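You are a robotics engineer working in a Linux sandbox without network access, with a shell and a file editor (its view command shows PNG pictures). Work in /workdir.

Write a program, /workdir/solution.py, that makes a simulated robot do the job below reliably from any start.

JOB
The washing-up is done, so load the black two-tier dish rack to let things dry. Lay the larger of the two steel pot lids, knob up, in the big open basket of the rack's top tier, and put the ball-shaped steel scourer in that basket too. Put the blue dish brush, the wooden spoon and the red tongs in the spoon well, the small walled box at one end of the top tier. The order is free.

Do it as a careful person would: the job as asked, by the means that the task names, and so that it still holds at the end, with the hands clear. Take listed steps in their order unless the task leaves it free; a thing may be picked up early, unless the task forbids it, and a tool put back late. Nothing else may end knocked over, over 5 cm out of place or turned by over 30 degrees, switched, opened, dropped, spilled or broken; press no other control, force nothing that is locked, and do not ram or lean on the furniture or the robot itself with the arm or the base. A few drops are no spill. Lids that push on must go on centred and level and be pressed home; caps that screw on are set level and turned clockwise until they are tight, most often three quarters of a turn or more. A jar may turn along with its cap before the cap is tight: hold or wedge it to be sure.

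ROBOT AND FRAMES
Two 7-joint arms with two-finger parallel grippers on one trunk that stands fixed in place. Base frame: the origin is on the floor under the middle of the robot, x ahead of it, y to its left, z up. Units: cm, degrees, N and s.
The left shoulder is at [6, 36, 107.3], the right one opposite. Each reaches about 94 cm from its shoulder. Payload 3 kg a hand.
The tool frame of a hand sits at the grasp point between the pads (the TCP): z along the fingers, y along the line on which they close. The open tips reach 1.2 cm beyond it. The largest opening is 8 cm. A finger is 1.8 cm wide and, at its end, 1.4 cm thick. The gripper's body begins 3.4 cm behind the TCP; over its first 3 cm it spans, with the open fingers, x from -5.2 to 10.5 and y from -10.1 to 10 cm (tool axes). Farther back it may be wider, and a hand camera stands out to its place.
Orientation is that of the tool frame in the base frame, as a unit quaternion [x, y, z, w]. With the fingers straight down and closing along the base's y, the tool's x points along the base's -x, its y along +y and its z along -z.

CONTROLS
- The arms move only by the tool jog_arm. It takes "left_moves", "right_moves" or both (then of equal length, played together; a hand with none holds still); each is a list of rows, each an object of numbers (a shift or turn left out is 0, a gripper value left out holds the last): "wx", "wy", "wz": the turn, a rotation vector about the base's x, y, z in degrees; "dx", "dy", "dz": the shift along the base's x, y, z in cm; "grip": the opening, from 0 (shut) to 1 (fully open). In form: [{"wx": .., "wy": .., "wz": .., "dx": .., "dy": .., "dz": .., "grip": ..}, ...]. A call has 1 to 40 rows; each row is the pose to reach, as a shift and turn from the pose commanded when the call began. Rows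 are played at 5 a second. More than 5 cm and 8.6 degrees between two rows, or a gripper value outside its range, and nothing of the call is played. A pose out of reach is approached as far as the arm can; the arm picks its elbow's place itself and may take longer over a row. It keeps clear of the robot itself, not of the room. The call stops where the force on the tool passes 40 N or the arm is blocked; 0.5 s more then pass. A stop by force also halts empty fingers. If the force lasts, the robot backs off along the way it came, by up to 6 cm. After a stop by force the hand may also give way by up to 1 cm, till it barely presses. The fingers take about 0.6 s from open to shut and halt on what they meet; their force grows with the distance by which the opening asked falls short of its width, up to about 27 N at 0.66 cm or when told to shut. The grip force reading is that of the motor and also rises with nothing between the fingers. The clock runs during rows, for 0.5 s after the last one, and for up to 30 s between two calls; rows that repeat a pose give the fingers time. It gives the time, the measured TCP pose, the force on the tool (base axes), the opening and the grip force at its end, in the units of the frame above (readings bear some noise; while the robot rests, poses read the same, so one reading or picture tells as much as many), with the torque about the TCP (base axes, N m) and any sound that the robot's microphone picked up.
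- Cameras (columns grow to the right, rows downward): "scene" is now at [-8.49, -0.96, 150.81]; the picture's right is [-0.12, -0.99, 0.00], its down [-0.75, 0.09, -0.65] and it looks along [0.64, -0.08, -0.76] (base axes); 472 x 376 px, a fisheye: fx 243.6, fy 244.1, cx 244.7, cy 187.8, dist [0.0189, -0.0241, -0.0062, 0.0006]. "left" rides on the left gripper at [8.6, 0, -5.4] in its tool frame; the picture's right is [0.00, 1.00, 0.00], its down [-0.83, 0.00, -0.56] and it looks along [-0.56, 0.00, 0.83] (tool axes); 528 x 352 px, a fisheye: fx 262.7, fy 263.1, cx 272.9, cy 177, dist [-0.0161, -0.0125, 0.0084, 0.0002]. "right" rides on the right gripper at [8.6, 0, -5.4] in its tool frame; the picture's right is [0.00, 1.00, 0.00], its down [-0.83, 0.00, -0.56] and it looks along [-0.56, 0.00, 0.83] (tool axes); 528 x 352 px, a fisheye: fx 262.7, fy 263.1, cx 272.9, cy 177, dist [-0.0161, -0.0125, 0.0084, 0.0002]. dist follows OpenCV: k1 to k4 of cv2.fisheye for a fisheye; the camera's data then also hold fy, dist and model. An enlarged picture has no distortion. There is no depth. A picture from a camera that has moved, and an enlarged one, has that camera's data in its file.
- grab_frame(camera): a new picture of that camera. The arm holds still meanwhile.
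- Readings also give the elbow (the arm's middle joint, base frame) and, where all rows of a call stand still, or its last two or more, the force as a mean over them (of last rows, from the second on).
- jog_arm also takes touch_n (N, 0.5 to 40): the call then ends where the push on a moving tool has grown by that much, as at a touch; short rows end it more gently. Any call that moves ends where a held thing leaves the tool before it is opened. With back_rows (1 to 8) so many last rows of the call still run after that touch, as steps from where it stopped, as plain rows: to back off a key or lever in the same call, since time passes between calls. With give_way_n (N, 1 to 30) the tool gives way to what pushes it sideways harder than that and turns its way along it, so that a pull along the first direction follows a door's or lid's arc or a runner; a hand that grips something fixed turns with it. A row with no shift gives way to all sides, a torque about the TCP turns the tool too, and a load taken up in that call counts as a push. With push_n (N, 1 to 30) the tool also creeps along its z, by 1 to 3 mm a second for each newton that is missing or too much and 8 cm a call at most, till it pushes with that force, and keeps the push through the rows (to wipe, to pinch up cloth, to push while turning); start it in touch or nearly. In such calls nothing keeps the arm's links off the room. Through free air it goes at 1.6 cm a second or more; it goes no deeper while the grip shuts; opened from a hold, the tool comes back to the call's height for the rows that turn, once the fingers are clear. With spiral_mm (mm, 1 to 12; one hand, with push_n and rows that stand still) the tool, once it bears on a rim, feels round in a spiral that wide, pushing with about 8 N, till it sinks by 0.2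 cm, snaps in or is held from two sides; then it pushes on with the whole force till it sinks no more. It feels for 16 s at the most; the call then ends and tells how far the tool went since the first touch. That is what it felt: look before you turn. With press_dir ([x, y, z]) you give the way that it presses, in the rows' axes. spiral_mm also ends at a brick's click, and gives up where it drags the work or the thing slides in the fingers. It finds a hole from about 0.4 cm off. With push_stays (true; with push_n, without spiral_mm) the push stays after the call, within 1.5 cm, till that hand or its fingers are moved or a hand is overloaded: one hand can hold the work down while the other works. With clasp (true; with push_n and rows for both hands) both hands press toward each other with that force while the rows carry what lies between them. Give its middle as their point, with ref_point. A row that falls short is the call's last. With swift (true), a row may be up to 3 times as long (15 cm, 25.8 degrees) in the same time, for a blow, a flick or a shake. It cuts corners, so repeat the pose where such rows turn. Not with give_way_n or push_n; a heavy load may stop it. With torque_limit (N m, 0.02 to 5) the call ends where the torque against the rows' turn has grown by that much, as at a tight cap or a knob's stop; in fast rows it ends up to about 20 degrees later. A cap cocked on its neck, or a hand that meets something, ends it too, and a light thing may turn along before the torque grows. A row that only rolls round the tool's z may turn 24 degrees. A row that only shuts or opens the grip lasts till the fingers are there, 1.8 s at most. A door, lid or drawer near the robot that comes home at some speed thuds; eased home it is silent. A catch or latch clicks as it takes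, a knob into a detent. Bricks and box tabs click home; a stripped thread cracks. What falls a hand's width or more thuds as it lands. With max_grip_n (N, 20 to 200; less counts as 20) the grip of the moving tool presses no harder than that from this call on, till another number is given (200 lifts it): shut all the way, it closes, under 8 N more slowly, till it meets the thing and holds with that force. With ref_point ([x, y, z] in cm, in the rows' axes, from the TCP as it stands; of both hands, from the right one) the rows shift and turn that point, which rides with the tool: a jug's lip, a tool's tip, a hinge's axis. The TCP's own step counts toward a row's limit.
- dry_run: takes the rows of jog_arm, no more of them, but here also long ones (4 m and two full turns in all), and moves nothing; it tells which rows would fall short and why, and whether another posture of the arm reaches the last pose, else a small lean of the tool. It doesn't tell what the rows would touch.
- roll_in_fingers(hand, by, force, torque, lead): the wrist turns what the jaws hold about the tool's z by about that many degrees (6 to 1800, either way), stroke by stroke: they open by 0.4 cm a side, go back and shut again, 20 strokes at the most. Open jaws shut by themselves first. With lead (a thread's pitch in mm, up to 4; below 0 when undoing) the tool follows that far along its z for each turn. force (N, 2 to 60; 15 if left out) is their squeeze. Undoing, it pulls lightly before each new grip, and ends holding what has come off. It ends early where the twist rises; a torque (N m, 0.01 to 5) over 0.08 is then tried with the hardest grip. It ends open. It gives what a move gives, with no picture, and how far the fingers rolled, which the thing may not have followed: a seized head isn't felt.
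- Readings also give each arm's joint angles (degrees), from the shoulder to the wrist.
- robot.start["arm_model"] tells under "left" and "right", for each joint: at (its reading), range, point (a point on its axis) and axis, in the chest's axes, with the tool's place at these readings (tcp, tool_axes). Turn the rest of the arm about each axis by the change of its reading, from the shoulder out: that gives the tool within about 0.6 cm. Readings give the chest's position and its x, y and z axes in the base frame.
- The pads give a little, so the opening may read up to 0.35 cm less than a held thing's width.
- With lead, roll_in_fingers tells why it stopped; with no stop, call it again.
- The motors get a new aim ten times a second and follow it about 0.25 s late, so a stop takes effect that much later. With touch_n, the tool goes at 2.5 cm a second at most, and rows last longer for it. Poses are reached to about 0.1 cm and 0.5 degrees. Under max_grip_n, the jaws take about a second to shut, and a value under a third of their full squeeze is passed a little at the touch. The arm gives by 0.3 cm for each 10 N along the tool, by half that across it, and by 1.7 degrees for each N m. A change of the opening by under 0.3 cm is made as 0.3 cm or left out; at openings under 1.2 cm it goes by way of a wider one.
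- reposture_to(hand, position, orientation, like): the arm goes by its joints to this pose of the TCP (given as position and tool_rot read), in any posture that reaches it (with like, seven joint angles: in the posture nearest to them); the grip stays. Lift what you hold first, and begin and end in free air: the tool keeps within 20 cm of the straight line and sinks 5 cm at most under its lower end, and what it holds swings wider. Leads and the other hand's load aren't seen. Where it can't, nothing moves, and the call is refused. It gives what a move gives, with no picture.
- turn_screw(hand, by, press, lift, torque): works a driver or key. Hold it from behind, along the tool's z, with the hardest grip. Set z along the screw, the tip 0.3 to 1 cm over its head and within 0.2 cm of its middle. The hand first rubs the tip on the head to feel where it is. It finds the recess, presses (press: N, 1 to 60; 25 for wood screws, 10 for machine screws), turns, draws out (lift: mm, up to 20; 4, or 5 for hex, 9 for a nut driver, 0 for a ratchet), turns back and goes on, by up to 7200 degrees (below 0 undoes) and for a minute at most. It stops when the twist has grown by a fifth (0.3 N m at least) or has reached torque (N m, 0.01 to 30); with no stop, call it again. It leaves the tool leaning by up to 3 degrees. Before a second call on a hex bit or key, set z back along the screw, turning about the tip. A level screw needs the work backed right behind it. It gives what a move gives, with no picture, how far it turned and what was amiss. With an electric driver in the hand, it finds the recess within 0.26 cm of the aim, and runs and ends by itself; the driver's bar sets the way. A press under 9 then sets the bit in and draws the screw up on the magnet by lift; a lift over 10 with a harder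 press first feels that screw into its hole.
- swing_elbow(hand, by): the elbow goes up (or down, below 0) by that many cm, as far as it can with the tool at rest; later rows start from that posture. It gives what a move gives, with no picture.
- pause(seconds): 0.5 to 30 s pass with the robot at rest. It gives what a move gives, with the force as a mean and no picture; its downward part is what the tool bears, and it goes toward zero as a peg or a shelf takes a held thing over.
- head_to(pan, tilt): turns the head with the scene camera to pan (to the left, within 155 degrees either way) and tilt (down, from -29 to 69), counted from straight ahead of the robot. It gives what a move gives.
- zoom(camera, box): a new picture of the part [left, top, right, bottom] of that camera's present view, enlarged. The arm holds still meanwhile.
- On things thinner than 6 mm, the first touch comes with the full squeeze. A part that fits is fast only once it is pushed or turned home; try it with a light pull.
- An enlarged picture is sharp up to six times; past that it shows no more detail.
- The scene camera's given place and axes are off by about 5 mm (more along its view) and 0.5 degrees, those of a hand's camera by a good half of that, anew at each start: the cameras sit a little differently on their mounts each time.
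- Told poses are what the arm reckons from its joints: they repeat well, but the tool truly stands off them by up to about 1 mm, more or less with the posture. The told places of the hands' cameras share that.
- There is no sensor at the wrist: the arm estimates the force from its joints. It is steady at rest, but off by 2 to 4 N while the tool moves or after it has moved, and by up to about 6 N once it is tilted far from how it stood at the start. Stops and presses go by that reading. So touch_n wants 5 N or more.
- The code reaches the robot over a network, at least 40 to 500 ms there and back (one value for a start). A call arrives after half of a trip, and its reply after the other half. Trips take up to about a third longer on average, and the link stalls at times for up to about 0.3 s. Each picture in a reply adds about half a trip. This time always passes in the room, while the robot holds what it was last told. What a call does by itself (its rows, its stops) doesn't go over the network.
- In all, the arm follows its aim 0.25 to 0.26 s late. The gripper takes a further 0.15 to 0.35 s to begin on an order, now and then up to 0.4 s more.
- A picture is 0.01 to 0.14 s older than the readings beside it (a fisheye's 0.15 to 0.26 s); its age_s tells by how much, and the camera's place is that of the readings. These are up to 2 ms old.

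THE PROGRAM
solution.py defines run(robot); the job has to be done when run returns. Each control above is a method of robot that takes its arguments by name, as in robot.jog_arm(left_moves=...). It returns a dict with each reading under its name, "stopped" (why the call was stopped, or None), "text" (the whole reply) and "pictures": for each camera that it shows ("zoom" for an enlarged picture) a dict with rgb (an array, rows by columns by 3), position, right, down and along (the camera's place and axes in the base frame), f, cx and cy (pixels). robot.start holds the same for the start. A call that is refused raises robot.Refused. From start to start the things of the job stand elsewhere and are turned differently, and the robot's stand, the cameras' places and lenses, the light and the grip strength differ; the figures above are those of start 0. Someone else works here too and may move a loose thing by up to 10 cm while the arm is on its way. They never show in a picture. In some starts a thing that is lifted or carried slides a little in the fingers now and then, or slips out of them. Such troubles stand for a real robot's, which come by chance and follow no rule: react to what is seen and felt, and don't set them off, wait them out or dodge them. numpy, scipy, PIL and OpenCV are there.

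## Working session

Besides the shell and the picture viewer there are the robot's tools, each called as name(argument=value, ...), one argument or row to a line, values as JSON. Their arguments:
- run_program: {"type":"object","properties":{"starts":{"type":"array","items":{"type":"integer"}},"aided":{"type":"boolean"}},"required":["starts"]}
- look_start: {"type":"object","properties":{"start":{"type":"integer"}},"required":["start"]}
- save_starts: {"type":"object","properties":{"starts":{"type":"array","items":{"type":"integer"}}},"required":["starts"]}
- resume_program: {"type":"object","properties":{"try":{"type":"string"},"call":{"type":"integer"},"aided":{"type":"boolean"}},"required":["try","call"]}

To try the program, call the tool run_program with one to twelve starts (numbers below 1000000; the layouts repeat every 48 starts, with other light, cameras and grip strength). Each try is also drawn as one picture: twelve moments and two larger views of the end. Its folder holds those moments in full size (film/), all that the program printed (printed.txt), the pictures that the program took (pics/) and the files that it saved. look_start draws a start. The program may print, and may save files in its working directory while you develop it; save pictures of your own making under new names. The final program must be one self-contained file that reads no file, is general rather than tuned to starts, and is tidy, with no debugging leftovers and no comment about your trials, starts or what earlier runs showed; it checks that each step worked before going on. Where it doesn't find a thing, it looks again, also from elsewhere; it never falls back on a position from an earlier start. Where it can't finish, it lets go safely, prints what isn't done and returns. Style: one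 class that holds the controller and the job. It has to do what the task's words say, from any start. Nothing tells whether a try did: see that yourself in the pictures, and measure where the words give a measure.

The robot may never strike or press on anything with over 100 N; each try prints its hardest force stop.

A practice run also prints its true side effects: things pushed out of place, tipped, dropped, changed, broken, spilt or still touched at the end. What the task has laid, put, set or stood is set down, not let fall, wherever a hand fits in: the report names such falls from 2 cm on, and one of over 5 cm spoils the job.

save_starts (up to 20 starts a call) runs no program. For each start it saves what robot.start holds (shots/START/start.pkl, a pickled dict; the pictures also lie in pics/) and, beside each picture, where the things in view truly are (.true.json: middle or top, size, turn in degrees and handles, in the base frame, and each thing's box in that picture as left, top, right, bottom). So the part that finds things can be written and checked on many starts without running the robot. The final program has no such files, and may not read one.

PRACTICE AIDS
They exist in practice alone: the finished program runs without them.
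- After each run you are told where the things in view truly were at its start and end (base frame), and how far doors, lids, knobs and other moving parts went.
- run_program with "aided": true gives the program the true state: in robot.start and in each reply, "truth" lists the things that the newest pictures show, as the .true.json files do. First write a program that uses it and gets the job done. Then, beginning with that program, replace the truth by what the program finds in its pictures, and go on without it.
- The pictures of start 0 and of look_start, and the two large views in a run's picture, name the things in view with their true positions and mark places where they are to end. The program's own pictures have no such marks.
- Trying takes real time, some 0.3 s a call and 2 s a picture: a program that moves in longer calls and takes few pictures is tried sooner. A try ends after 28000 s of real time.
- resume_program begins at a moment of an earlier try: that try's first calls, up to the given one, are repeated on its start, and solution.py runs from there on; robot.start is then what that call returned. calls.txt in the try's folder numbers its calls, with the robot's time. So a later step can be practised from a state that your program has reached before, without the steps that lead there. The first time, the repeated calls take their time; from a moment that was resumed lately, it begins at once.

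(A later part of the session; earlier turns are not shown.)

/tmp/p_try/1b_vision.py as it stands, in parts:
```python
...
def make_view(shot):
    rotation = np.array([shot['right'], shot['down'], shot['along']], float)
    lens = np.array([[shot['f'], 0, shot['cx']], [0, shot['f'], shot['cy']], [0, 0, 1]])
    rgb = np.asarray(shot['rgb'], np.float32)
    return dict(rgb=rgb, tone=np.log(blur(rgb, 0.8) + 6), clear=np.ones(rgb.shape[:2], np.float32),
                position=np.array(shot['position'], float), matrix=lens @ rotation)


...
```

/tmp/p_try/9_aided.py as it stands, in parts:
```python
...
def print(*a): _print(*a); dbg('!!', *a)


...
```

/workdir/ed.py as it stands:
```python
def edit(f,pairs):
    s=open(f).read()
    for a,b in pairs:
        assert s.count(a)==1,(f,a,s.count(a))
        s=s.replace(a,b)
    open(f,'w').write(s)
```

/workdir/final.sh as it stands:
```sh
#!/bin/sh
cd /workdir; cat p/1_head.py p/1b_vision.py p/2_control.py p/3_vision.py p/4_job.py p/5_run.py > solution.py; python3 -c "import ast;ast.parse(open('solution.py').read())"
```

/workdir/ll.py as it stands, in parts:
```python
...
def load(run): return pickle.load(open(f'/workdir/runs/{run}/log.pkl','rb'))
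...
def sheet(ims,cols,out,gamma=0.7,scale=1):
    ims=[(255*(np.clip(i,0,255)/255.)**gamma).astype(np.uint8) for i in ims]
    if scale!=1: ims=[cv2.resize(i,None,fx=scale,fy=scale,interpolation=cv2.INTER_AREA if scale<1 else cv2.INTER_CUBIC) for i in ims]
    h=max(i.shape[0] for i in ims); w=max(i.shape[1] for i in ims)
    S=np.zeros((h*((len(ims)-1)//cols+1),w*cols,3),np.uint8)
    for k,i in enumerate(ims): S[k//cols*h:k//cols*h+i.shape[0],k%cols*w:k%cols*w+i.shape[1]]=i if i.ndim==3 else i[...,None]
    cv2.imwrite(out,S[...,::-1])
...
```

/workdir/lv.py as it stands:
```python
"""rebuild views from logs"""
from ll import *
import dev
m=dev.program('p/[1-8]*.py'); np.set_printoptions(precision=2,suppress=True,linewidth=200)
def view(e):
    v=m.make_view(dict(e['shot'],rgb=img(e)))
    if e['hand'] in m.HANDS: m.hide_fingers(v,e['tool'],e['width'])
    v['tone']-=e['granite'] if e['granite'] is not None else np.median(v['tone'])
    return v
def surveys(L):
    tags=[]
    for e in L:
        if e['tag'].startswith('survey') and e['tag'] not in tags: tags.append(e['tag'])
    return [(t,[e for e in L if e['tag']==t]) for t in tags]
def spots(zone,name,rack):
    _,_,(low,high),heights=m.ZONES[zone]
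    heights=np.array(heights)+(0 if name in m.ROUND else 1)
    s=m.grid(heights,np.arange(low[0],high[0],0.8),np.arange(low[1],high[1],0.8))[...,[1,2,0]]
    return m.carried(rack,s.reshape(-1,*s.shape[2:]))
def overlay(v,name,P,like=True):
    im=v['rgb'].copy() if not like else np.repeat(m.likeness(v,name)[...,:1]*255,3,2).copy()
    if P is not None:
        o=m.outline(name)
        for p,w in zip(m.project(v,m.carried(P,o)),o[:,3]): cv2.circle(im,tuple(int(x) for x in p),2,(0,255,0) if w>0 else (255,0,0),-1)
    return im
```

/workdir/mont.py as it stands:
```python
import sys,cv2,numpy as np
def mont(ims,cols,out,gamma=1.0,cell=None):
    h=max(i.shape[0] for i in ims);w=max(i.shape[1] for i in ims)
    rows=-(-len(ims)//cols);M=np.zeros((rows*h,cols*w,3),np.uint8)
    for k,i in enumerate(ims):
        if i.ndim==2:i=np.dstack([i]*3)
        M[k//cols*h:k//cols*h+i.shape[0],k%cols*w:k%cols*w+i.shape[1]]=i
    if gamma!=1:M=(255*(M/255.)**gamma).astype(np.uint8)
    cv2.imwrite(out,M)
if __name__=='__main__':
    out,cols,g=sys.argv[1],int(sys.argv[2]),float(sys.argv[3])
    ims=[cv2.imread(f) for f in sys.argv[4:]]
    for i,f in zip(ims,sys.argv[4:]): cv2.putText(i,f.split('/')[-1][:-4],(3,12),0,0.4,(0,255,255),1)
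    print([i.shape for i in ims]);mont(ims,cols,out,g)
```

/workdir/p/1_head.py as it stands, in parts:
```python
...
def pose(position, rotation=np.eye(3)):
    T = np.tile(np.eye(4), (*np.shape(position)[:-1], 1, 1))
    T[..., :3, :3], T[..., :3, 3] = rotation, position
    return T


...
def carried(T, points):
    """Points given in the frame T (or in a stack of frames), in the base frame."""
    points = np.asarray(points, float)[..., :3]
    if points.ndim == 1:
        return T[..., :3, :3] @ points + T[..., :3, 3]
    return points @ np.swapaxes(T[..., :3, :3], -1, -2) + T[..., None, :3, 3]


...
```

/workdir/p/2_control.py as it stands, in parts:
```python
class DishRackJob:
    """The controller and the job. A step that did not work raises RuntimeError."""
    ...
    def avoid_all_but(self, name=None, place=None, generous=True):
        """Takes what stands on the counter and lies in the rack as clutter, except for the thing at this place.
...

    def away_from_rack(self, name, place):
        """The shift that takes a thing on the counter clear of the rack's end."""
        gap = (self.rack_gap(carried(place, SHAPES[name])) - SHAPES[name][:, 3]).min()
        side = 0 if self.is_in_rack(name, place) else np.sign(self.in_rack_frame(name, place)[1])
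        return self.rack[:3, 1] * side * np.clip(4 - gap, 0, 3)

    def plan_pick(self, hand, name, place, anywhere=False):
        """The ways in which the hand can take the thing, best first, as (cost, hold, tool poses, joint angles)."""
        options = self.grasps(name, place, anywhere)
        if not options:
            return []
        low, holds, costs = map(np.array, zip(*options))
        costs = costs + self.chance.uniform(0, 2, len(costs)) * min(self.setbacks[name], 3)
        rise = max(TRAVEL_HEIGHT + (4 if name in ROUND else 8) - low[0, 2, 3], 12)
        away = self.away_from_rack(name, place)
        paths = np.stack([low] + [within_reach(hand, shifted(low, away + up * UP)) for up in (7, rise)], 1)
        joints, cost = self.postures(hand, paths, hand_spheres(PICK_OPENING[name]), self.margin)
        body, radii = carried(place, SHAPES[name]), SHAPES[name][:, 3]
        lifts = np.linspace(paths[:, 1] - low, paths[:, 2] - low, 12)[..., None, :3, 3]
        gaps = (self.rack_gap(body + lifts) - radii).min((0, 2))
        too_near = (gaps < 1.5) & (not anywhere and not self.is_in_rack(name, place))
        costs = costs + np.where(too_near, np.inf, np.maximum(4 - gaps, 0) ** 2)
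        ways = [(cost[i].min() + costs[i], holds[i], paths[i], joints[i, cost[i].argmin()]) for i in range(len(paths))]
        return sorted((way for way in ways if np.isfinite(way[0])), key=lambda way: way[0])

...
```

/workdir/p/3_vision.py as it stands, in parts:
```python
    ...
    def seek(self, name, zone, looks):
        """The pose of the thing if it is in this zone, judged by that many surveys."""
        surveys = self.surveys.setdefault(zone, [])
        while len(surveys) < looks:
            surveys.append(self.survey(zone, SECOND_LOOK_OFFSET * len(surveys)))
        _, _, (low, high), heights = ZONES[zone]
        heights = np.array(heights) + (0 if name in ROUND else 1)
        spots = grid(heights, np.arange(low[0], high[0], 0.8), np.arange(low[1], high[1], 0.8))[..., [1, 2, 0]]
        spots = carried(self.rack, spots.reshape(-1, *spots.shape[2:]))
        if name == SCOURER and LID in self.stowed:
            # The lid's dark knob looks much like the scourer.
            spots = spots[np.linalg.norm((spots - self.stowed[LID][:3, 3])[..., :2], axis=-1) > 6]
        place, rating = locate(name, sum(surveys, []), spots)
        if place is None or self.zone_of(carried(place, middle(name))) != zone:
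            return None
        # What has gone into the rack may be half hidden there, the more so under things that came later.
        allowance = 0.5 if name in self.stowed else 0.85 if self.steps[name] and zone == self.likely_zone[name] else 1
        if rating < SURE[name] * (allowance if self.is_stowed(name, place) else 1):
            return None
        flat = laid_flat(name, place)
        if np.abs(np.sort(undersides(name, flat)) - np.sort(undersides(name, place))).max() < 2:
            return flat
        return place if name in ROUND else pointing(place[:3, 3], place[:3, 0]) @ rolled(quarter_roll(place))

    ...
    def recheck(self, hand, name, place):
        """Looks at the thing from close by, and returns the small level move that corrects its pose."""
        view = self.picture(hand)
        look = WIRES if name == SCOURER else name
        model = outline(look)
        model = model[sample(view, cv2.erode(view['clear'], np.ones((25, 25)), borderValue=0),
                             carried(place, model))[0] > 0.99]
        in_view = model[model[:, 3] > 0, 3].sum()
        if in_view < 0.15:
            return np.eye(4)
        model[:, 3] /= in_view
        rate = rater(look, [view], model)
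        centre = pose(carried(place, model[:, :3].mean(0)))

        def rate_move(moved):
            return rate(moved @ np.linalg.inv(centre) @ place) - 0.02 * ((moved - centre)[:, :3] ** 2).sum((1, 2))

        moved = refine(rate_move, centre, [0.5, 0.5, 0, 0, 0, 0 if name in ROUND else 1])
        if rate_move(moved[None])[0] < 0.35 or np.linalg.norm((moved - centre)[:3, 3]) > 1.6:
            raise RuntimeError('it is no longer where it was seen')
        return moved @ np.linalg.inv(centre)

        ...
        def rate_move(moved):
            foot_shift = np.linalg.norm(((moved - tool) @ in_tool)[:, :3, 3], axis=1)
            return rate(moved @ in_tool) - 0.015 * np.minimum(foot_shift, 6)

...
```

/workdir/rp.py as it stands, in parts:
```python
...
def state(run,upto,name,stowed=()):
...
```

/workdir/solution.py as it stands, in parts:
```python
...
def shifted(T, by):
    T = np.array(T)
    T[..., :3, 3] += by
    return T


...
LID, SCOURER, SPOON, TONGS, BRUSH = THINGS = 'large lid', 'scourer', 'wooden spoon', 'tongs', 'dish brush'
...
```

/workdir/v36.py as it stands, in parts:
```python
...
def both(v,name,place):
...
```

```bash
cd /workdir; ./final.sh; cat runs/049_start1083/debug.txt; python3 - <<'E'
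from rp import *
import pickle
S=pickle.load(open('runs/049_start1083/state.pkl','rb'))
j=m.DishRackJob(R); j.rack=S['rack']; j.relief=S['relief']; P=S['place']
j.avoid_all_but(m.SCOURER,P,False)
C=m.carried(np.linalg.inv(j.rack),j.clutter.data); p=m.carried(np.linalg.inv(j.rack),P[:3,3]); print(p)
near=C[np.linalg.norm(C[:,:2]-p[:2],axis=1)<16]; print(len(near)); print(np.unique((near/2).round()*2,axis=0).astype(int).tolist())
for mg in (1,.2):
    j.margin=mg; print([len(j.plan_pick(h,m.SCOURER,P,True)) for h in m.HANDS])
E
```

```text
#10 t=168 rack [ 63.9 -24.7  -0.1] true [ 63.6 -24.9] 180.0
#19 t=182 found scourer [-2.5 25.1  0. ] dir [0. 0. 1.] roll 0 err [-0.8 -0.9  0. ]
   plan left relay m 0.2 cost 20.7 hold [0.  0.6 1.9] z [-0.  -0.5 -0.9] put [63.  14.9 87.9] 3s
[-2.52 25.11  0.  ]
0
[]
[0, 0]
[0, 1]
```

```bash
cd /workdir; python3 - <<'E'
from ed import edit
edit('p/2_control.py',[('''    def away_from_rack(self, name, place):
        """The shift that takes a thing on the counter clear of the rack's end."""''','''    def away_from_rack(self, name, place, clearance):
        """The shift that takes a thing on the counter that far clear of the rack's end."""'''),
("np.clip(4 - gap, 0, 3)","np.clip(clearance - gap, 0, 3)"),
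("away = self.away_from_rack(name, place)","away = self.away_from_rack(name, place, 4)")])
edit('p/3_vision.py',[("""            return flat
""","""            # Right beside the rack's dark foot, the scourer seems to reach into it.
            return shifted(flat, self.away_from_rack(name, flat, 0)) if name == SCOURER else flat
""")])
E
./final.sh; awk 'length>120' solution.py; diff old/final_045.py solution.py
```

```text
281,283c281,283
< # and y, the heights at which it may be let go (best first), and the shifts that lead out from there. The lid
< # comes in at a slant, so that its edge clears the divider's top. The scourer is held a little off its middle,
< # so that the fingers go between two arches.
---
> # and y, the heights at which it may be let go (best first), and the shifts that lead out from there. Both come
> # in at a slant, to clear the top of the divider or of the end wall. The scourer is held a little off its
> # middle, so that the fingers go between two arches.
285c285
<                  SCOURER: (0.9, -17.25, [19.0, 19.4, 20.6], [[0, -0.4, 3], [0, 0.6, 17.4]])}
---
>                  SCOURER: (0.9, -17.25, [19.0, 19.4, 20.6], [[0, -0.4, 3], [0, 4, 17.4]])}
745c745
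<             leans = (0, -18, 18) if anywhere or name == LID else (0,)
---
>             leans = (0, -18, 18) if name == LID else (0, -18, 18, -28, 28) if anywhere else (0,)
751c751
<                     tips = turn(UP, yaw) @ [0 if anywhere else SCOURER_OFFSET, 0, 0.4]
---
>                     tips = turn(UP, yaw) @ [0 if anywhere else SCOURER_OFFSET, 0, 0.4 + abs(lean) / 70]
796,797c796,797
<     def away_from_rack(self, name, place):
<         """The shift that takes a thing on the counter clear of the rack's end."""
---
>     def away_from_rack(self, name, place, clearance):
>         """The shift that takes a thing on the counter that far clear of the rack's end."""
800c800
<         return self.rack[:3, 1] * side * np.clip(4 - gap, 0, 3)
---
>         return self.rack[:3, 1] * side * np.clip(clearance - gap, 0, 3)
810c810
<         away = self.away_from_rack(name, place)
---
>         away = self.away_from_rack(name, place, 4)
1035c1035,1036
<             return flat
---
>             # Right beside the rack's dark foot, the scourer seems to reach into it.
>             return shifted(flat, self.away_from_rack(name, flat, 0)) if name == SCOURER else flat
```

resume_program(
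  try="046_start1083",
  call=98,
)

```text
start 1083: the program ran to its end; ended at 547 s after 226 calls; force stops 0; side effects: none; picture: runs/050_start1083/film.png
truly, at the start (base frame, cm): large steel lid middle [64.0, 17.0, 88.9], turned 180.0 degrees; dish rack top basket top [64.3, -31.5, 103.6], turned 180.0 degrees; steel scourer middle [69.5, 34.7, 87.7], turned 46.0 degrees; dish brush middle [81.0, 31.0, 88.0], turned -88.0 degrees; dish rack spoon well top [58.9, -9.8, 103.6], turned 180.0 degrees; wooden spoon middle [65.0, 45.0, 86.8], turned 180.0 degrees; tongs middle [64.6, -55.9, 87.5], turned -168.0 degrees; dish rack middle [62.5, -24.5, 99.7], turned 180.0 degrees
truly, at the end (base frame, cm): large steel lid middle [64.5, -27.8, 111.1], turned 150.0 degrees; steel scourer middle [64.4, -41.6, 105.3], turned -26.0 degrees; dish brush middle [59.0, -7.5, 113.5], turned -86.0 degrees; dish rack spoon well top [58.9, -9.8, 103.6], turned 180.0 degrees; wooden spoon middle [55.7, -4.6, 112.9], turned -92.0 degrees; tongs middle [60.5, -5.1, 112.8], turned 94.0 degrees
truly, parts that move: kettle lid turns from 0 (shut) to 82 (open) degrees: -0 at the start, -0 to -0 on the way, -0 at the end; kitchen scale tare button slides from 0 (shut) to 2 (open) mm: -0 at the start, -0 to -0 on the way, -0 at the end; kettle switch turns from 0 (shut) to 14 (open) degrees: 0 at the start, 0 to 0 on the way, 0 at the end; top drawer slides from 0 (shut) to 515 (open) mm: -0 at the start, -0 to -0 on the way, -0 at the end; second drawer slides from 0 (shut) to 515 (open) mm: 0 at the start, 0 to 0 on the way, 0 at the end
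scourer: it is no longer where it was seen
The rack is loaded.
```

```bash
cd /workdir; python3 - <<'E'
import glob,json,numpy as np,cv2
from mont import mont
d='runs/050_start1083'; ims=[]
for f in sorted(glob.glob(d+'/pics/*_zoom.json')):
    p=json.load(open(f))['position']
    if p[2]<112 and len(ims)<3:
        print(f[-13:],p); im=cv2.imread(f[:-4]+'png'); im=cv2.resize(im,(400,400),interpolation=cv2.INTER_AREA); ims.append(im)
mont(ims,3,'m0.png',0.7)
E
```

```text
171_zoom.json [61.39, 15.47, 95.61]
199_zoom.json [61.46, 15.58, 95.57]
228_zoom.json [70.42, 11.87, 100.12]
```

View /workdir/m0.png

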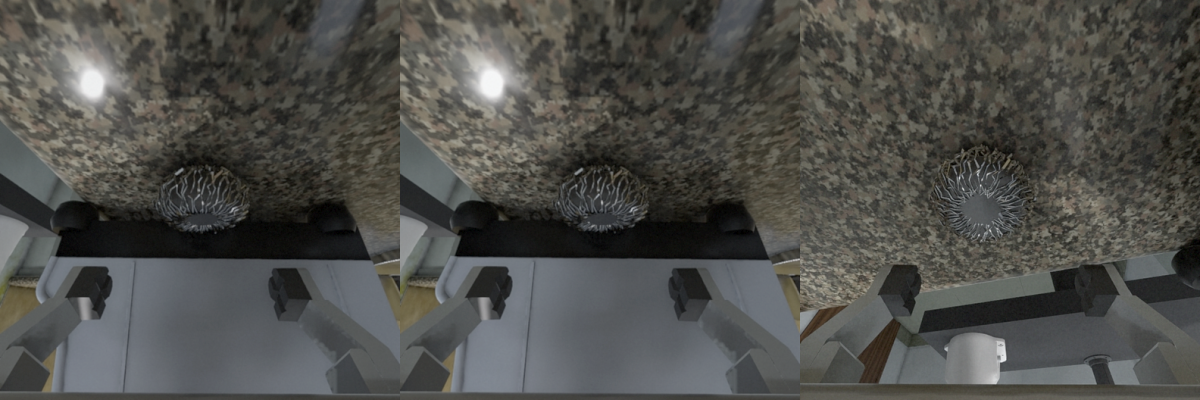

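```bash
cd /workdir; cat > v37.py <<'E'
from v36 import *
import json
def view_of(f):
    j=json.load(open(f+'.json')); j['rgb']=cv2.imread(f+'.png')[...,::-1]; return m.make_view(j)
if __name__=='__main__':
    ims=[]
    for n in ('171','199'):
        v=view_of('runs/050_start1083/pics/%s_zoom'%n)
        for P in (m.pose([61.4,1.65,86]),m.pose([62.2,1.4,86])): print(n,both(v,m.SCOURER,P))
    ims=[overlay(v,m.WIRES,P)[150:380,150:380],overlay(v,m.WIRES,P,False)[150:380,150:380]]
    sheet(ims,2,'a.png',0.8,1.6)
E
python3 v37.py
```

```text
171 (np.float64(0.34373672575703107), array([ 0.41, -0.8 ]), np.float64(0.2813031638174185), array([0.4, 1.2]), np.float64(0.36002969603785984))
171 (np.float64(0.35152132894976285), array([-0.36, -0.56]), np.float64(0.2909791482878583), array([-0.4,  1.6]), np.float64(0.36043393152898984))
199 (np.float64(0.35610174115167303), array([ 0.36, -0.56]), np.float64(0.2772437954216522), array([-1.2,  2.4]), np.float64(0.3650933631163623))
199 (np.float64(0.3666577973383329), array([0.01, 0.06]), np.float64(0.26257610422492567), array([-0.4,  2. ]), np.float64(0.3667250992563952))
```

View /workdir/a.png

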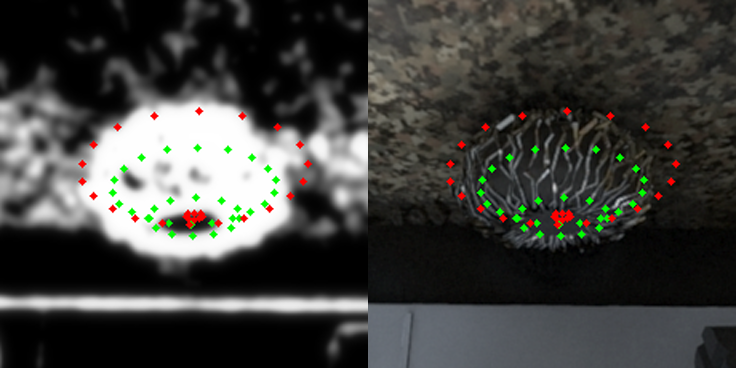

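```bash
cd /workdir; python3 - <<'E'
import pickle,numpy as np
R=pickle.load(open('/tmp/v36.pkl','rb'))
for name in sorted({r[2] for r in R}):
    bad=[r for r in R if r[2]==name and r[5] and np.linalg.norm(r[4])>=2]
    print(name,len(bad),[(t,sum(1 for r in bad if r[5][0]>=t and np.linalg.norm(r[5][1])<=1.6 and np.linalg.norm(r[4]-r[5][1])>1)) for t in (.35,.3,.27,.25,.2)])
E
```

```text
dish brush 162 [(0.35, 4), (0.3, 4), (0.27, 5), (0.25, 5), (0.2, 7)]
large lid 172 [(0.35, 1), (0.3, 1), (0.27, 1), (0.25, 1), (0.2, 5)]
scourer 282 [(0.35, 0), (0.3, 1), (0.27, 4), (0.25, 11), (0.2, 33)]
tongs 172 [(0.35, 14), (0.3, 17), (0.27, 22), (0.25, 26), (0.2, 37)]
wooden spoon 164 [(0.35, 27), (0.3, 28), (0.27, 28), (0.25, 28), (0.2, 29)]
```

```bash
cd /workdir; python3 - <<'E'
from ed import edit
edit('p/3_vision.py',[("rate_move(moved[None])[0] < 0.35","rate_move(moved[None])[0] < 0.3")])
E
./final.sh; awk 'length>120' solution.py; cp solution.py old/final_051.py; cp -r p old/p_051; grep -c "truth\|debug\|open(" solution.py
```

```text
0
```

run_program(
  starts=[1095,1096,1097,1098,1099,1100,1101,1102,1103,1104,1105,1106],
)

```text
start 1095: the program ran to its end; ended at 518 s after 240 calls; force stops 0; side effects: none; picture: runs/051_start1095/film.png
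truly, at the start (base frame, cm): large steel lid middle [64.0, 17.0, 88.9], turned 180.0 degrees; dish rack top basket top [64.3, -31.5, 103.6], turned 180.0 degrees; steel scourer middle [64.3, 34.3, 87.7], turned -168.0 degrees; dish brush middle [81.0, 31.0, 88.0], turned -88.0 degrees; dish rack spoon well top [58.9, -9.8, 103.6], turned 180.0 degrees; wooden spoon middle [65.0, 45.0, 86.8], turned 180.0 degrees; tongs middle [64.4, -61.6, 87.5], turned -52.0 degrees; dish rack middle [62.5, -24.5, 99.7], turned 180.0 degrees
truly, at the end (base frame, cm): large steel lid middle [64.2, -28.5, 111.1], turned 149.0 degrees; dish rack top basket top [64.3, -31.5, 103.6], turned 180.0 degrees; steel scourer middle [64.4, -41.8, 105.3], turned 93.0 degrees; dish brush middle [58.1, -7.0, 112.8], turned -84.0 degrees; dish rack spoon well top [58.9, -9.8, 103.6], turned 180.0 degrees; wooden spoon middle [55.7, -4.6, 112.9], turned -94.0 degrees; tongs middle [60.5, -5.1, 112.8], turned 95.0 degrees
truly, parts that move: kettle lid turns from 0 (shut) to 82 (open) degrees: -0 at the start, -0 to -0 on the way, -0 at the end; kitchen scale tare button slides from 0 (shut) to 2 (open) mm: -0 at the start, -0 to -0 on the way, -0 at the end; kettle switch turns from 0 (shut) to 14 (open) degrees: 0 at the start, 0 to 0 on the way, 0 at the end; top drawer slides from 0 (shut) to 515 (open) mm: -0 at the start, -0 to -0 on the way, -0 at the end; right low cupboard door turns from 0 (shut) to 108 (open) degrees: 0 at the start, 0 to 0 on the way, 0 at the end
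scourer: it is no longer where it was seen
The rack is loaded.

start 1096: the program ran to its end; ended at 522 s after 312 calls; force stops 0; side effects: none; picture: runs/051_start1096/film.png
truly, at the start (base frame, cm): large steel lid middle [64.0, 12.0, 88.9], turned 180.0 degrees; dish rack top basket top [64.4, -36.5, 103.6], turned -180.0 degrees; steel scourer middle [64.7, 30.3, 87.7], turned 70.0 degrees; dish brush middle [86.9, 28.5, 88.0], turned -92.0 degrees; dish rack spoon well top [59.0, -14.8, 103.6], turned -180.0 degrees; wooden spoon middle [63.1, 44.7, 86.8], turned -159.0 degrees; tongs middle [65.5, -63.5, 87.5], turned 180.0 degrees
truly, at the end (base frame, cm): large steel lid middle [63.8, -32.8, 111.2], turned 142.0 degrees; dish rack top basket top [64.3, -36.5, 103.6], turned -180.0 degrees; steel scourer middle [64.4, -46.8, 105.3], turned -1.0 degrees; dish brush middle [57.0, -12.1, 112.9], turned -78.0 degrees; dish rack spoon well top [58.9, -14.8, 103.6], turned -180.0 degrees; wooden spoon middle [55.4, -9.6, 112.9], turned -93.0 degrees; tongs middle [60.3, -10.1, 112.8], turned 97.0 degrees; dish rack middle [62.5, -29.5, 99.7], turned -180.0 degrees
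truly, parts that move: kettle lid turns from 0 (shut) to 82 (open) degrees: -0 at the start, -0 to -0 on the way, -0 at the end; kitchen scale tare button slides from 0 (shut) to 2 (open) mm: -0 at the start, -0 to -0 on the way, -0 at the end; kettle switch turns from 0 (shut) to 14 (open) degrees: 0 at the start, 0 to 0 on the way, 0 at the end; top drawer slides from 0 (shut) to 515 (open) mm: -0 at the start, -0 to -0 on the way, -0 at the end; right low cupboard door turns from 0 (shut) to 108 (open) degrees: 0 at the start, 0 to 0 on the way, 0 at the end; induction plate heat dial turns from 210 (shut) to 0 (open) degrees: 210 at the start, 210 to 210 on the way, 210 at the end
large lid: it has left the fingers
large lid: it has left the fingers
tongs: it has left the fingers
The rack is loaded.

start 1097: the program ran to its end; ended at 441 s after 254 calls; force stops 0; side effects: none; picture: runs/051_start1097/film.png
truly, at the start (base frame, cm): large steel lid middle [64.0, 14.7, 88.9], turned -92.0 degrees; dish rack top basket top [64.4, -31.5, 103.6], turned -180.0 degrees; steel scourer middle [66.2, 34.7, 87.7], turned -65.0 degrees; dish brush middle [81.0, 31.0, 88.0], turned -88.0 degrees; dish rack spoon well top [59.0, -9.8, 103.6], turned -180.0 degrees; wooden spoon middle [65.0, 45.0, 86.8], turned 180.0 degrees; tongs middle [61.0, -61.9, 87.5], turned -135.0 degrees; dish rack middle [62.5, -24.4, 99.7], turned -180.0 degrees
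truly, at the end (base frame, cm): large steel lid middle [63.5, -27.7, 111.2], turned -122.0 degrees; dish rack top basket top [64.3, -31.5, 103.6], turned -180.0 degrees; steel scourer middle [64.4, -41.6, 105.3], turned -142.0 degrees; dish brush middle [57.6, -7.0, 112.9], turned -84.0 degrees; dish rack spoon well top [58.9, -9.8, 103.6], turned -180.0 degrees; wooden spoon middle [55.7, -4.4, 113.0], turned -96.0 degrees; tongs middle [60.5, -5.1, 112.8], turned 95.0 degrees
truly, parts that move: kettle lid turns from 0 (shut) to 82 (open) degrees: -0 at the start, -0 to -0 on the way, -0 at the end; kitchen scale tare button slides from 0 (shut) to 2 (open) mm: -0 at the start, -0 to -0 on the way, -0 at the end; kettle switch turns from 0 (shut) to 14 (open) degrees: 0 at the start, 0 to 0 on the way, 0 at the end; top drawer slides from 0 (shut) to 515 (open) mm: -0 at the start, -0 to -0 on the way, -0 at the end; right low cupboard door turns from 0 (shut) to 108 (open) degrees: 0 at the start, 0 to 0 on the way, 0 at the end
large lid: the right hand met something on its way
The rack is loaded.

start 1098: the program ran to its end; ended at 640 s after 310 calls; force stops 0; side effects: none; picture: runs/051_start1098/film.png
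truly, at the start (base frame, cm): large steel lid middle [64.0, 12.0, 88.9], turned 180.0 degrees; dish rack top basket top [64.4, -36.5, 103.6], turned -180.0 degrees; steel scourer middle [59.4, 27.8, 87.7], turned 178.0 degrees; dish brush middle [81.0, 26.0, 88.0], turned -88.0 degrees; dish rack spoon well top [59.0, -14.8, 103.6], turned -180.0 degrees; wooden spoon middle [65.0, 40.0, 86.8], turned 180.0 degrees; tongs middle [69.2, -63.0, 87.5], turned -2.0 degrees; dish rack middle [62.5, -29.4, 99.7], turned -180.0 degrees
truly, at the end (base frame, cm): large steel lid middle [64.4, -33.3, 111.1], turned 133.0 degrees; dish rack top basket top [64.3, -36.5, 103.6], turned 180.0 degrees; steel scourer middle [64.5, -47.2, 105.7], turned 75.0 degrees; dish brush middle [57.5, -11.8, 112.6], turned -82.0 degrees; dish rack spoon well top [58.9, -14.8, 103.6], turned 180.0 degrees; wooden spoon middle [55.5, -9.5, 112.9], turned -93.0 degrees; tongs middle [60.6, -9.8, 113.0], turned 94.0 degrees; dish rack middle [62.5, -29.4, 99.7], turned 180.0 degrees
truly, parts that move: kettle lid turns from 0 (shut) to 82 (open) degrees: -0 at the start, -0 to -0 on the way, -0 at the end; kitchen scale tare button slides from 0 (shut) to 2 (open) mm: -0 at the start, -0 to -0 on the way, -0 at the end; kettle switch turns from 0 (shut) to 14 (open) degrees: 0 at the start, 0 to 0 on the way, 0 at the end; top drawer slides from 0 (shut) to 515 (open) mm: -0 at the start, -0 to -0 on the way, -0 at the end; right low cupboard door turns from 0 (shut) to 108 (open) degrees: 0 at the start, 0 to 0 on the way, 0 at the end
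scourer: it is no longer where it was seen
wooden spoon: it has left the fingers
The rack is loaded.

start 1099: the program ran to its end; ended at 547 s after 318 calls; force stops 0; side effects: none; picture: runs/051_start1099/film.png
truly, at the start (base frame, cm): large steel lid middle [68.3, 10.0, 88.9], turned 164.0 degrees; dish rack top basket top [69.3, -36.5, 103.6], turned 180.0 degrees; steel scourer middle [76.0, 30.4, 87.7], turned 144.0 degrees; dish brush middle [86.0, 26.0, 88.0], turned -88.0 degrees; dish rack spoon well top [63.9, -14.8, 103.6], turned 180.0 degrees; wooden spoon middle [70.0, 40.0, 86.8], turned 180.0 degrees; tongs middle [65.2, -66.8, 87.5], turned -167.0 degrees
truly, at the end (base frame, cm): large steel lid middle [68.8, -33.0, 111.2], turned 132.0 degrees; dish rack top basket top [69.3, -36.5, 103.6], turned 180.0 degrees; steel scourer middle [69.4, -46.7, 105.3], turned -145.0 degrees; dish brush middle [62.0, -11.6, 112.2], turned -83.0 degrees; dish rack spoon well top [63.9, -14.8, 103.6], turned 180.0 degrees; wooden spoon middle [60.4, -9.4, 113.1], turned -93.0 degrees; tongs middle [65.4, -10.1, 112.9], turned 94.0 degrees
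truly, parts that move: kettle lid turns from 0 (shut) to 82 (open) degrees: -0 at the start, -0 to -0 on the way, -0 at the end; kettle switch turns from 0 (shut) to 14 (open) degrees: 0 at the start, 0 to 0 on the way, 0 at the end; kitchen scale tare button slides from 0 (shut) to 2 (open) mm: -0 at the start, -0 to -0 on the way, -0 at the end; top drawer slides from 0 (shut) to 515 (open) mm: -0 at the start, -0 to -0 on the way, -0 at the end; right low cupboard door turns from 0 (shut) to 108 (open) degrees: 0 at the start, 0 to 0 on the way, 0 at the end
wooden spoon: it has left the fingers
wooden spoon: the left hand met something on its way
The rack is loaded.

start 1100: the program ran to its end; ended at 446 s after 248 calls; force stops 0; side effects: none; picture: runs/051_start1100/film.png
truly, at the start (base frame, cm): large steel lid middle [65.8, 11.5, 88.9], turned -92.0 degrees; dish rack top basket top [64.4, -31.5, 103.6], turned -180.0 degrees; steel scourer middle [71.5, 32.9, 87.7], turned -54.0 degrees; dish brush middle [81.0, 31.0, 88.0], turned -88.0 degrees; dish rack spoon well top [59.0, -9.8, 103.6], turned -180.0 degrees; wooden spoon middle [65.0, 45.0, 86.8], turned 180.0 degrees; tongs middle [60.7, -54.5, 87.2], turned 7.0 degrees
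truly, at the end (base frame, cm): large steel lid middle [63.6, -28.0, 111.2], turned -121.0 degrees; dish rack top basket top [64.3, -31.5, 103.6], turned -180.0 degrees; steel scourer middle [64.4, -41.8, 105.3], turned -149.0 degrees; dish brush middle [57.7, -7.0, 112.9], turned -83.0 degrees; dish rack spoon well top [58.9, -9.8, 103.6], turned -180.0 degrees; wooden spoon middle [55.7, -4.4, 113.1], turned -95.0 degrees; tongs middle [60.2, -5.0, 112.8], turned 94.0 degrees
truly, parts that move: kettle lid turns from 0 (shut) to 82 (open) degrees: -0 at the start, -0 to -0 on the way, -0 at the end; kitchen scale tare button slides from 0 (shut) to 2 (open) mm: -0 at the start, -0 to -0 on the way, -0 at the end; kettle switch turns from 0 (shut) to 14 (open) degrees: 0 at the start, 0 to 0 on the way, 0 at the end; top drawer slides from 0 (shut) to 515 (open) mm: -0 at the start, -0 to -0 on the way, -0 at the end; right low cupboard door turns from 0 (shut) to 108 (open) degrees: 0 at the start, 0 to 0 on the way, 0 at the end
large lid: the fingers did not take it (opening 0.0 cm)
The rack is loaded.

start 1101: the program ran to its end; ended at 415 s after 220 calls; force stops 0; side effects: none; picture: runs/051_start1101/film.png
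truly, at the start (base frame, cm): large steel lid middle [62.0, 14.7, 88.9], turned 178.0 degrees; dish rack top basket top [64.3, -31.5, 103.6], turned 180.0 degrees; steel scourer middle [55.5, 36.1, 87.7], turned -166.0 degrees; dish brush middle [81.0, 31.0, 88.0], turned -88.0 degrees; dish rack spoon well top [58.9, -9.8, 103.6], turned 180.0 degrees; wooden spoon middle [61.3, 45.8, 86.8], turned 179.0 degrees; tongs middle [59.6, -61.2, 87.5], turned 134.0 degrees; dish rack middle [62.5, -24.5, 99.7], turned 180.0 degrees
truly, at the end (base frame, cm): large steel lid middle [63.9, -27.7, 111.2], turned 149.0 degrees; dish rack top basket top [64.3, -31.5, 103.6], turned 180.0 degrees; steel scourer middle [64.5, -41.7, 105.3], turned 118.0 degrees; dish brush middle [58.2, -6.5, 112.1], turned -83.0 degrees; dish rack spoon well top [58.9, -9.8, 103.6], turned 180.0 degrees; wooden spoon middle [55.0, -4.5, 113.0], turned -88.0 degrees; tongs middle [60.4, -5.0, 112.9], turned 93.0 degrees
truly, parts that move: kettle lid turns from 0 (shut) to 82 (open) degrees: -0 at the start, -0 to -0 on the way, -0 at the end; kitchen scale tare button slides from 0 (shut) to 2 (open) mm: -0 at the start, -0 to -0 on the way, -0 at the end; kettle switch turns from 0 (shut) to 14 (open) degrees: 0 at the start, 0 to 0 on the way, 0 at the end; top drawer slides from 0 (shut) to 515 (open) mm: -0 at the start, -0 to -0 on the way, -0 at the end; right low cupboard door turns from 0 (shut) to 108 (open) degrees: 0 at the start, 0 to 0 on the way, 0 at the end
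The rack is loaded.

start 1102: the program ran to its end; ended at 430 s after 220 calls; force stops 0; side effects: none; picture: runs/051_start1102/film.png
truly, at the start (base frame, cm): large steel lid middle [63.9, 12.1, 88.9], turned 2.0 degrees; dish rack top basket top [64.4, -31.5, 103.6], turned -180.0 degrees; steel scourer middle [70.2, 34.6, 87.7], turned 148.0 degrees; dish brush middle [81.0, 31.0, 88.0], turned -88.0 degrees; dish rack spoon well top [59.0, -9.8, 103.6], turned -180.0 degrees; wooden spoon middle [65.0, 45.0, 86.8], turned 180.0 degrees; tongs middle [68.3, -59.4, 87.5], turned 178.0 degrees; dish rack middle [62.5, -24.4, 99.7], turned -180.0 degrees
truly, at the end (base frame, cm): large steel lid middle [63.8, -28.3, 111.2], turned -13.0 degrees; dish rack top basket top [64.3, -31.5, 103.6], turned -180.0 degrees; steel scourer middle [64.6, -42.0, 105.7], turned 74.0 degrees; dish brush middle [57.4, -7.1, 112.9], turned -81.0 degrees; dish rack spoon well top [58.9, -9.8, 103.6], turned -180.0 degrees; wooden spoon middle [55.7, -4.4, 113.0], turned -97.0 degrees; tongs middle [60.4, -5.0, 112.9], turned 94.0 degrees
truly, parts that move: kettle lid turns from 0 (shut) to 82 (open) degrees: -0 at the start, -0 to -0 on the way, -0 at the end; kitchen scale tare button slides from 0 (shut) to 2 (open) mm: -0 at the start, -0 to -0 on the way, -0 at the end; kettle switch turns from 0 (shut) to 14 (open) degrees: 0 at the start, 0 to 0 on the way, 0 at the end; top drawer slides from 0 (shut) to 515 (open) mm: -0 at the start, -0 to -0 on the way, -0 at the end; right low cupboard door turns from 0 (shut) to 108 (open) degrees: 0 at the start, 0 to 0 on the way, 0 at the end
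The rack is loaded.

start 1103: the program ran to its end; ended at 464 s after 222 calls; force stops 0; side effects: none; picture: runs/051_start1103/film.png
truly, at the start (base frame, cm): large steel lid middle [64.0, 17.0, 88.9], turned 180.0 degrees; dish rack top basket top [64.4, -31.5, 103.6], turned -180.0 degrees; steel scourer middle [53.7, 34.9, 87.7], turned 88.0 degrees; dish brush middle [81.0, 31.0, 88.0], turned -88.0 degrees; dish rack spoon well top [59.0, -9.8, 103.6], turned -180.0 degrees; wooden spoon middle [60.5, 47.4, 86.8], turned 161.0 degrees; tongs middle [60.4, -62.4, 87.5], turned -57.0 degrees; dish rack middle [62.5, -24.4, 99.7], turned -180.0 degrees
truly, at the end (base frame, cm): large steel lid middle [63.6, -27.7, 111.2], turned 146.0 degrees; dish rack top basket top [64.3, -31.5, 103.6], turned -180.0 degrees; steel scourer middle [64.4, -41.6, 105.3], turned 15.0 degrees; dish brush middle [57.2, -7.0, 112.9], turned -83.0 degrees; dish rack spoon well top [58.9, -9.8, 103.6], turned -180.0 degrees; wooden spoon middle [55.4, -4.4, 113.0], turned -96.0 degrees; tongs middle [60.1, -5.1, 112.8], turned 94.0 degrees
truly, parts that move: kettle lid turns from 0 (shut) to 82 (open) degrees: -0 at the start, -0 to -0 on the way, -0 at the end; kitchen scale tare button slides from 0 (shut) to 2 (open) mm: -0 at the start, -0 to -0 on the way, -0 at the end; kettle switch turns from 0 (shut) to 14 (open) degrees: 0 at the start, 0 to 0 on the way, 0 at the end; top drawer slides from 0 (shut) to 515 (open) mm: -0 at the start, -0 to -0 on the way, -0 at the end; right low cupboard door turns from 0 (shut) to 108 (open) degrees: 0 at the start, 0 to 0 on the way, 0 at the end
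The rack is loaded.

start 1104: the program ran to its end; ended at 425 s after 221 calls; force stops 0; side effects: none; picture: runs/051_start1104/film.png
truly, at the start (base frame, cm): large steel lid middle [62.4, 15.5, 88.9], turned 104.0 degrees; dish rack top basket top [64.3, -31.5, 103.6], turned 180.0 degrees; steel scourer middle [54.5, 35.5, 87.7], turned -125.0 degrees; dish brush middle [81.0, 31.0, 88.0], turned -88.0 degrees; dish rack spoon well top [58.9, -9.8, 103.6], turned 180.0 degrees; wooden spoon middle [65.0, 45.0, 86.8], turned 180.0 degrees; tongs middle [63.8, -62.5, 87.5], turned -122.0 degrees; dish rack middle [62.5, -24.5, 99.7], turned 180.0 degrees
truly, at the end (base frame, cm): large steel lid middle [64.4, -27.8, 111.1], turned 74.0 degrees; dish rack top basket top [64.3, -31.5, 103.6], turned 180.0 degrees; steel scourer middle [64.5, -41.5, 105.3], turned 165.0 degrees; dish brush middle [57.7, -7.0, 112.9], turned -83.0 degrees; dish rack spoon well top [58.9, -9.8, 103.6], turned 180.0 degrees; wooden spoon middle [55.8, -4.4, 113.1], turned -96.0 degrees; tongs middle [60.5, -5.0, 112.9], turned 93.0 degrees
truly, parts that move: kettle lid turns from 0 (shut) to 82 (open) degrees: -0 at the start, -0 to -0 on the way, -0 at the end; kitchen scale tare button slides from 0 (shut) to 2 (open) mm: -0 at the start, -0 to -0 on the way, -0 at the end; kettle switch turns from 0 (shut) to 14 (open) degrees: 0 at the start, 0 to 0 on the way, 0 at the end; top drawer slides from 0 (shut) to 515 (open) mm: -0 at the start, -0 to -0 on the way, -0 at the end; right low cupboard door turns from 0 (shut) to 108 (open) degrees: 0 at the start, 0 to 0 on the way, 0 at the end
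The rack is loaded.

start 1105: the program ran to its end; ended at 507 s after 291 calls; force stops 0; side effects: none; picture: runs/051_start1105/film.png
truly, at the start (base frame, cm): large steel lid middle [65.5, 13.1, 88.9], turned 0.0 degrees; dish rack top basket top [64.4, -36.5, 103.6], turned -180.0 degrees; steel scourer middle [63.8, 31.1, 87.7], turned -158.0 degrees; dish brush middle [81.0, 26.0, 88.0], turned -88.0 degrees; dish rack spoon well top [59.0, -14.8, 103.6], turned -180.0 degrees; wooden spoon middle [65.0, 40.0, 86.8], turned 180.0 degrees; tongs middle [66.6, -58.9, 87.5], turned -170.0 degrees
truly, at the end (base frame, cm): large steel lid middle [64.4, -33.2, 111.1], turned -29.0 degrees; dish rack top basket top [64.3, -36.5, 103.6], turned -180.0 degrees; steel scourer middle [64.6, -47.0, 105.7], turned 133.0 degrees; dish brush middle [56.7, -11.7, 112.2], turned -78.0 degrees; dish rack spoon well top [58.9, -14.8, 103.6], turned -180.0 degrees; wooden spoon middle [53.4, -9.6, 112.9], turned -80.0 degrees; tongs middle [60.5, -9.7, 113.1], turned 96.0 degrees; dish rack middle [62.5, -29.5, 99.7], turned -180.0 degrees
truly, parts that move: kettle lid turns from 0 (shut) to 82 (open) degrees: -0 at the start, -0 to -0 on the way, -0 at the end; kitchen scale tare button slides from 0 (shut) to 2 (open) mm: -0 at the start, -0 to -0 on the way, -0 at the end; kettle switch turns from 0 (shut) to 14 (open) degrees: 0 at the start, 0 to 0 on the way, 0 at the end; top drawer slides from 0 (shut) to 515 (open) mm: -0 at the start, -0 to -0 on the way, -0 at the end; right low cupboard door turns from 0 (shut) to 108 (open) degrees: 0 at the start, 0 to 0 on the way, 0 at the end
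wooden spoon: the left hand met something on its way
wooden spoon: it is no longer where it was seen
The rack is loaded.

start 1106: the program ran to its end; ended at 447 s after 222 calls; force stops 0; side effects: none; picture: runs/051_start1106/film.png
truly, at the start (base frame, cm): large steel lid middle [59.3, 17.1, 88.9], turned 8.0 degrees; dish rack top basket top [64.4, -31.5, 103.6], turned -180.0 degrees; steel scourer middle [69.8, 35.9, 87.7], turned -74.0 degrees; dish brush middle [81.0, 31.0, 88.0], turned -88.0 degrees; dish rack spoon well top [59.0, -9.8, 103.6], turned -180.0 degrees; wooden spoon middle [65.0, 45.0, 86.8], turned 180.0 degrees; tongs middle [69.9, -59.8, 87.5], turned -176.0 degrees
truly, at the end (base frame, cm): large steel lid middle [63.6, -27.8, 111.2], turned -37.0 degrees; dish rack top basket top [64.3, -31.5, 103.6], turned -180.0 degrees; steel scourer middle [64.4, -41.8, 105.3], turned -148.0 degrees; dish brush middle [58.4, -7.4, 113.4], turned -85.0 degrees; dish rack spoon well top [58.9, -9.8, 103.6], turned -180.0 degrees; wooden spoon middle [55.8, -4.4, 113.0], turned -94.0 degrees; tongs middle [60.5, -5.1, 112.8], turned 95.0 degrees
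truly, parts that move: kettle lid turns from 0 (shut) to 82 (open) degrees: -0 at the start, -0 to -0 on the way, -0 at the end; kitchen scale tare button slides from 0 (shut) to 2 (open) mm: -0 at the start, -0 to -0 on the way, -0 at the end; kettle switch turns from 0 (shut) to 14 (open) degrees: 0 at the start, 0 to 0 on the way, 0 at the end; top drawer slides from 0 (shut) to 515 (open) mm: -0 at the start, -0 to -0 on the way, -0 at the end; right low cupboard door turns from 0 (shut) to 108 (open) degrees: 0 at the start, 0 to 0 on the way, 0 at the end
The rack is loaded.
```

```bash
cd /workdir; cmp solution.py runs/051_start1106/solution.py && echo same; cat runs/051_start*/printed.txt | sort | uniq -c; python3 - <<'E'
import glob,cv2,numpy as np
from mont import mont
ims=[]
for d in sorted(glob.glob('runs/051_start*')):
    fs=sorted(glob.glob(d+'/pics/*_zoom.png'))
    im=cv2.imread(fs[-2]); h=im.shape[0]; im=im[int(.3*h):int(.72*h),:int(.82*h)]; im=cv2.resize(im,(410,210),interpolation=cv2.INTER_AREA)
    cv2.putText(im,d[-4:],(5,20),0,0.7,(0,255,255),2); ims.append(im)
mont(ims,3,'m0.png',0.7)
E
```

```text
same
     12 The rack is loaded.
      2 large lid: it has left the fingers
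      1 large lid: the fingers did not take it (opening 0.0 cm)
      1 large lid: the right hand met something on its way
      2 scourer: it is no longer where it was seen
      1 tongs: it has left the fingers
      2 wooden spoon: it has left the fingers
      1 wooden spoon: it is no longer where it was seen
      2 wooden spoon: the left hand met something on its way
```

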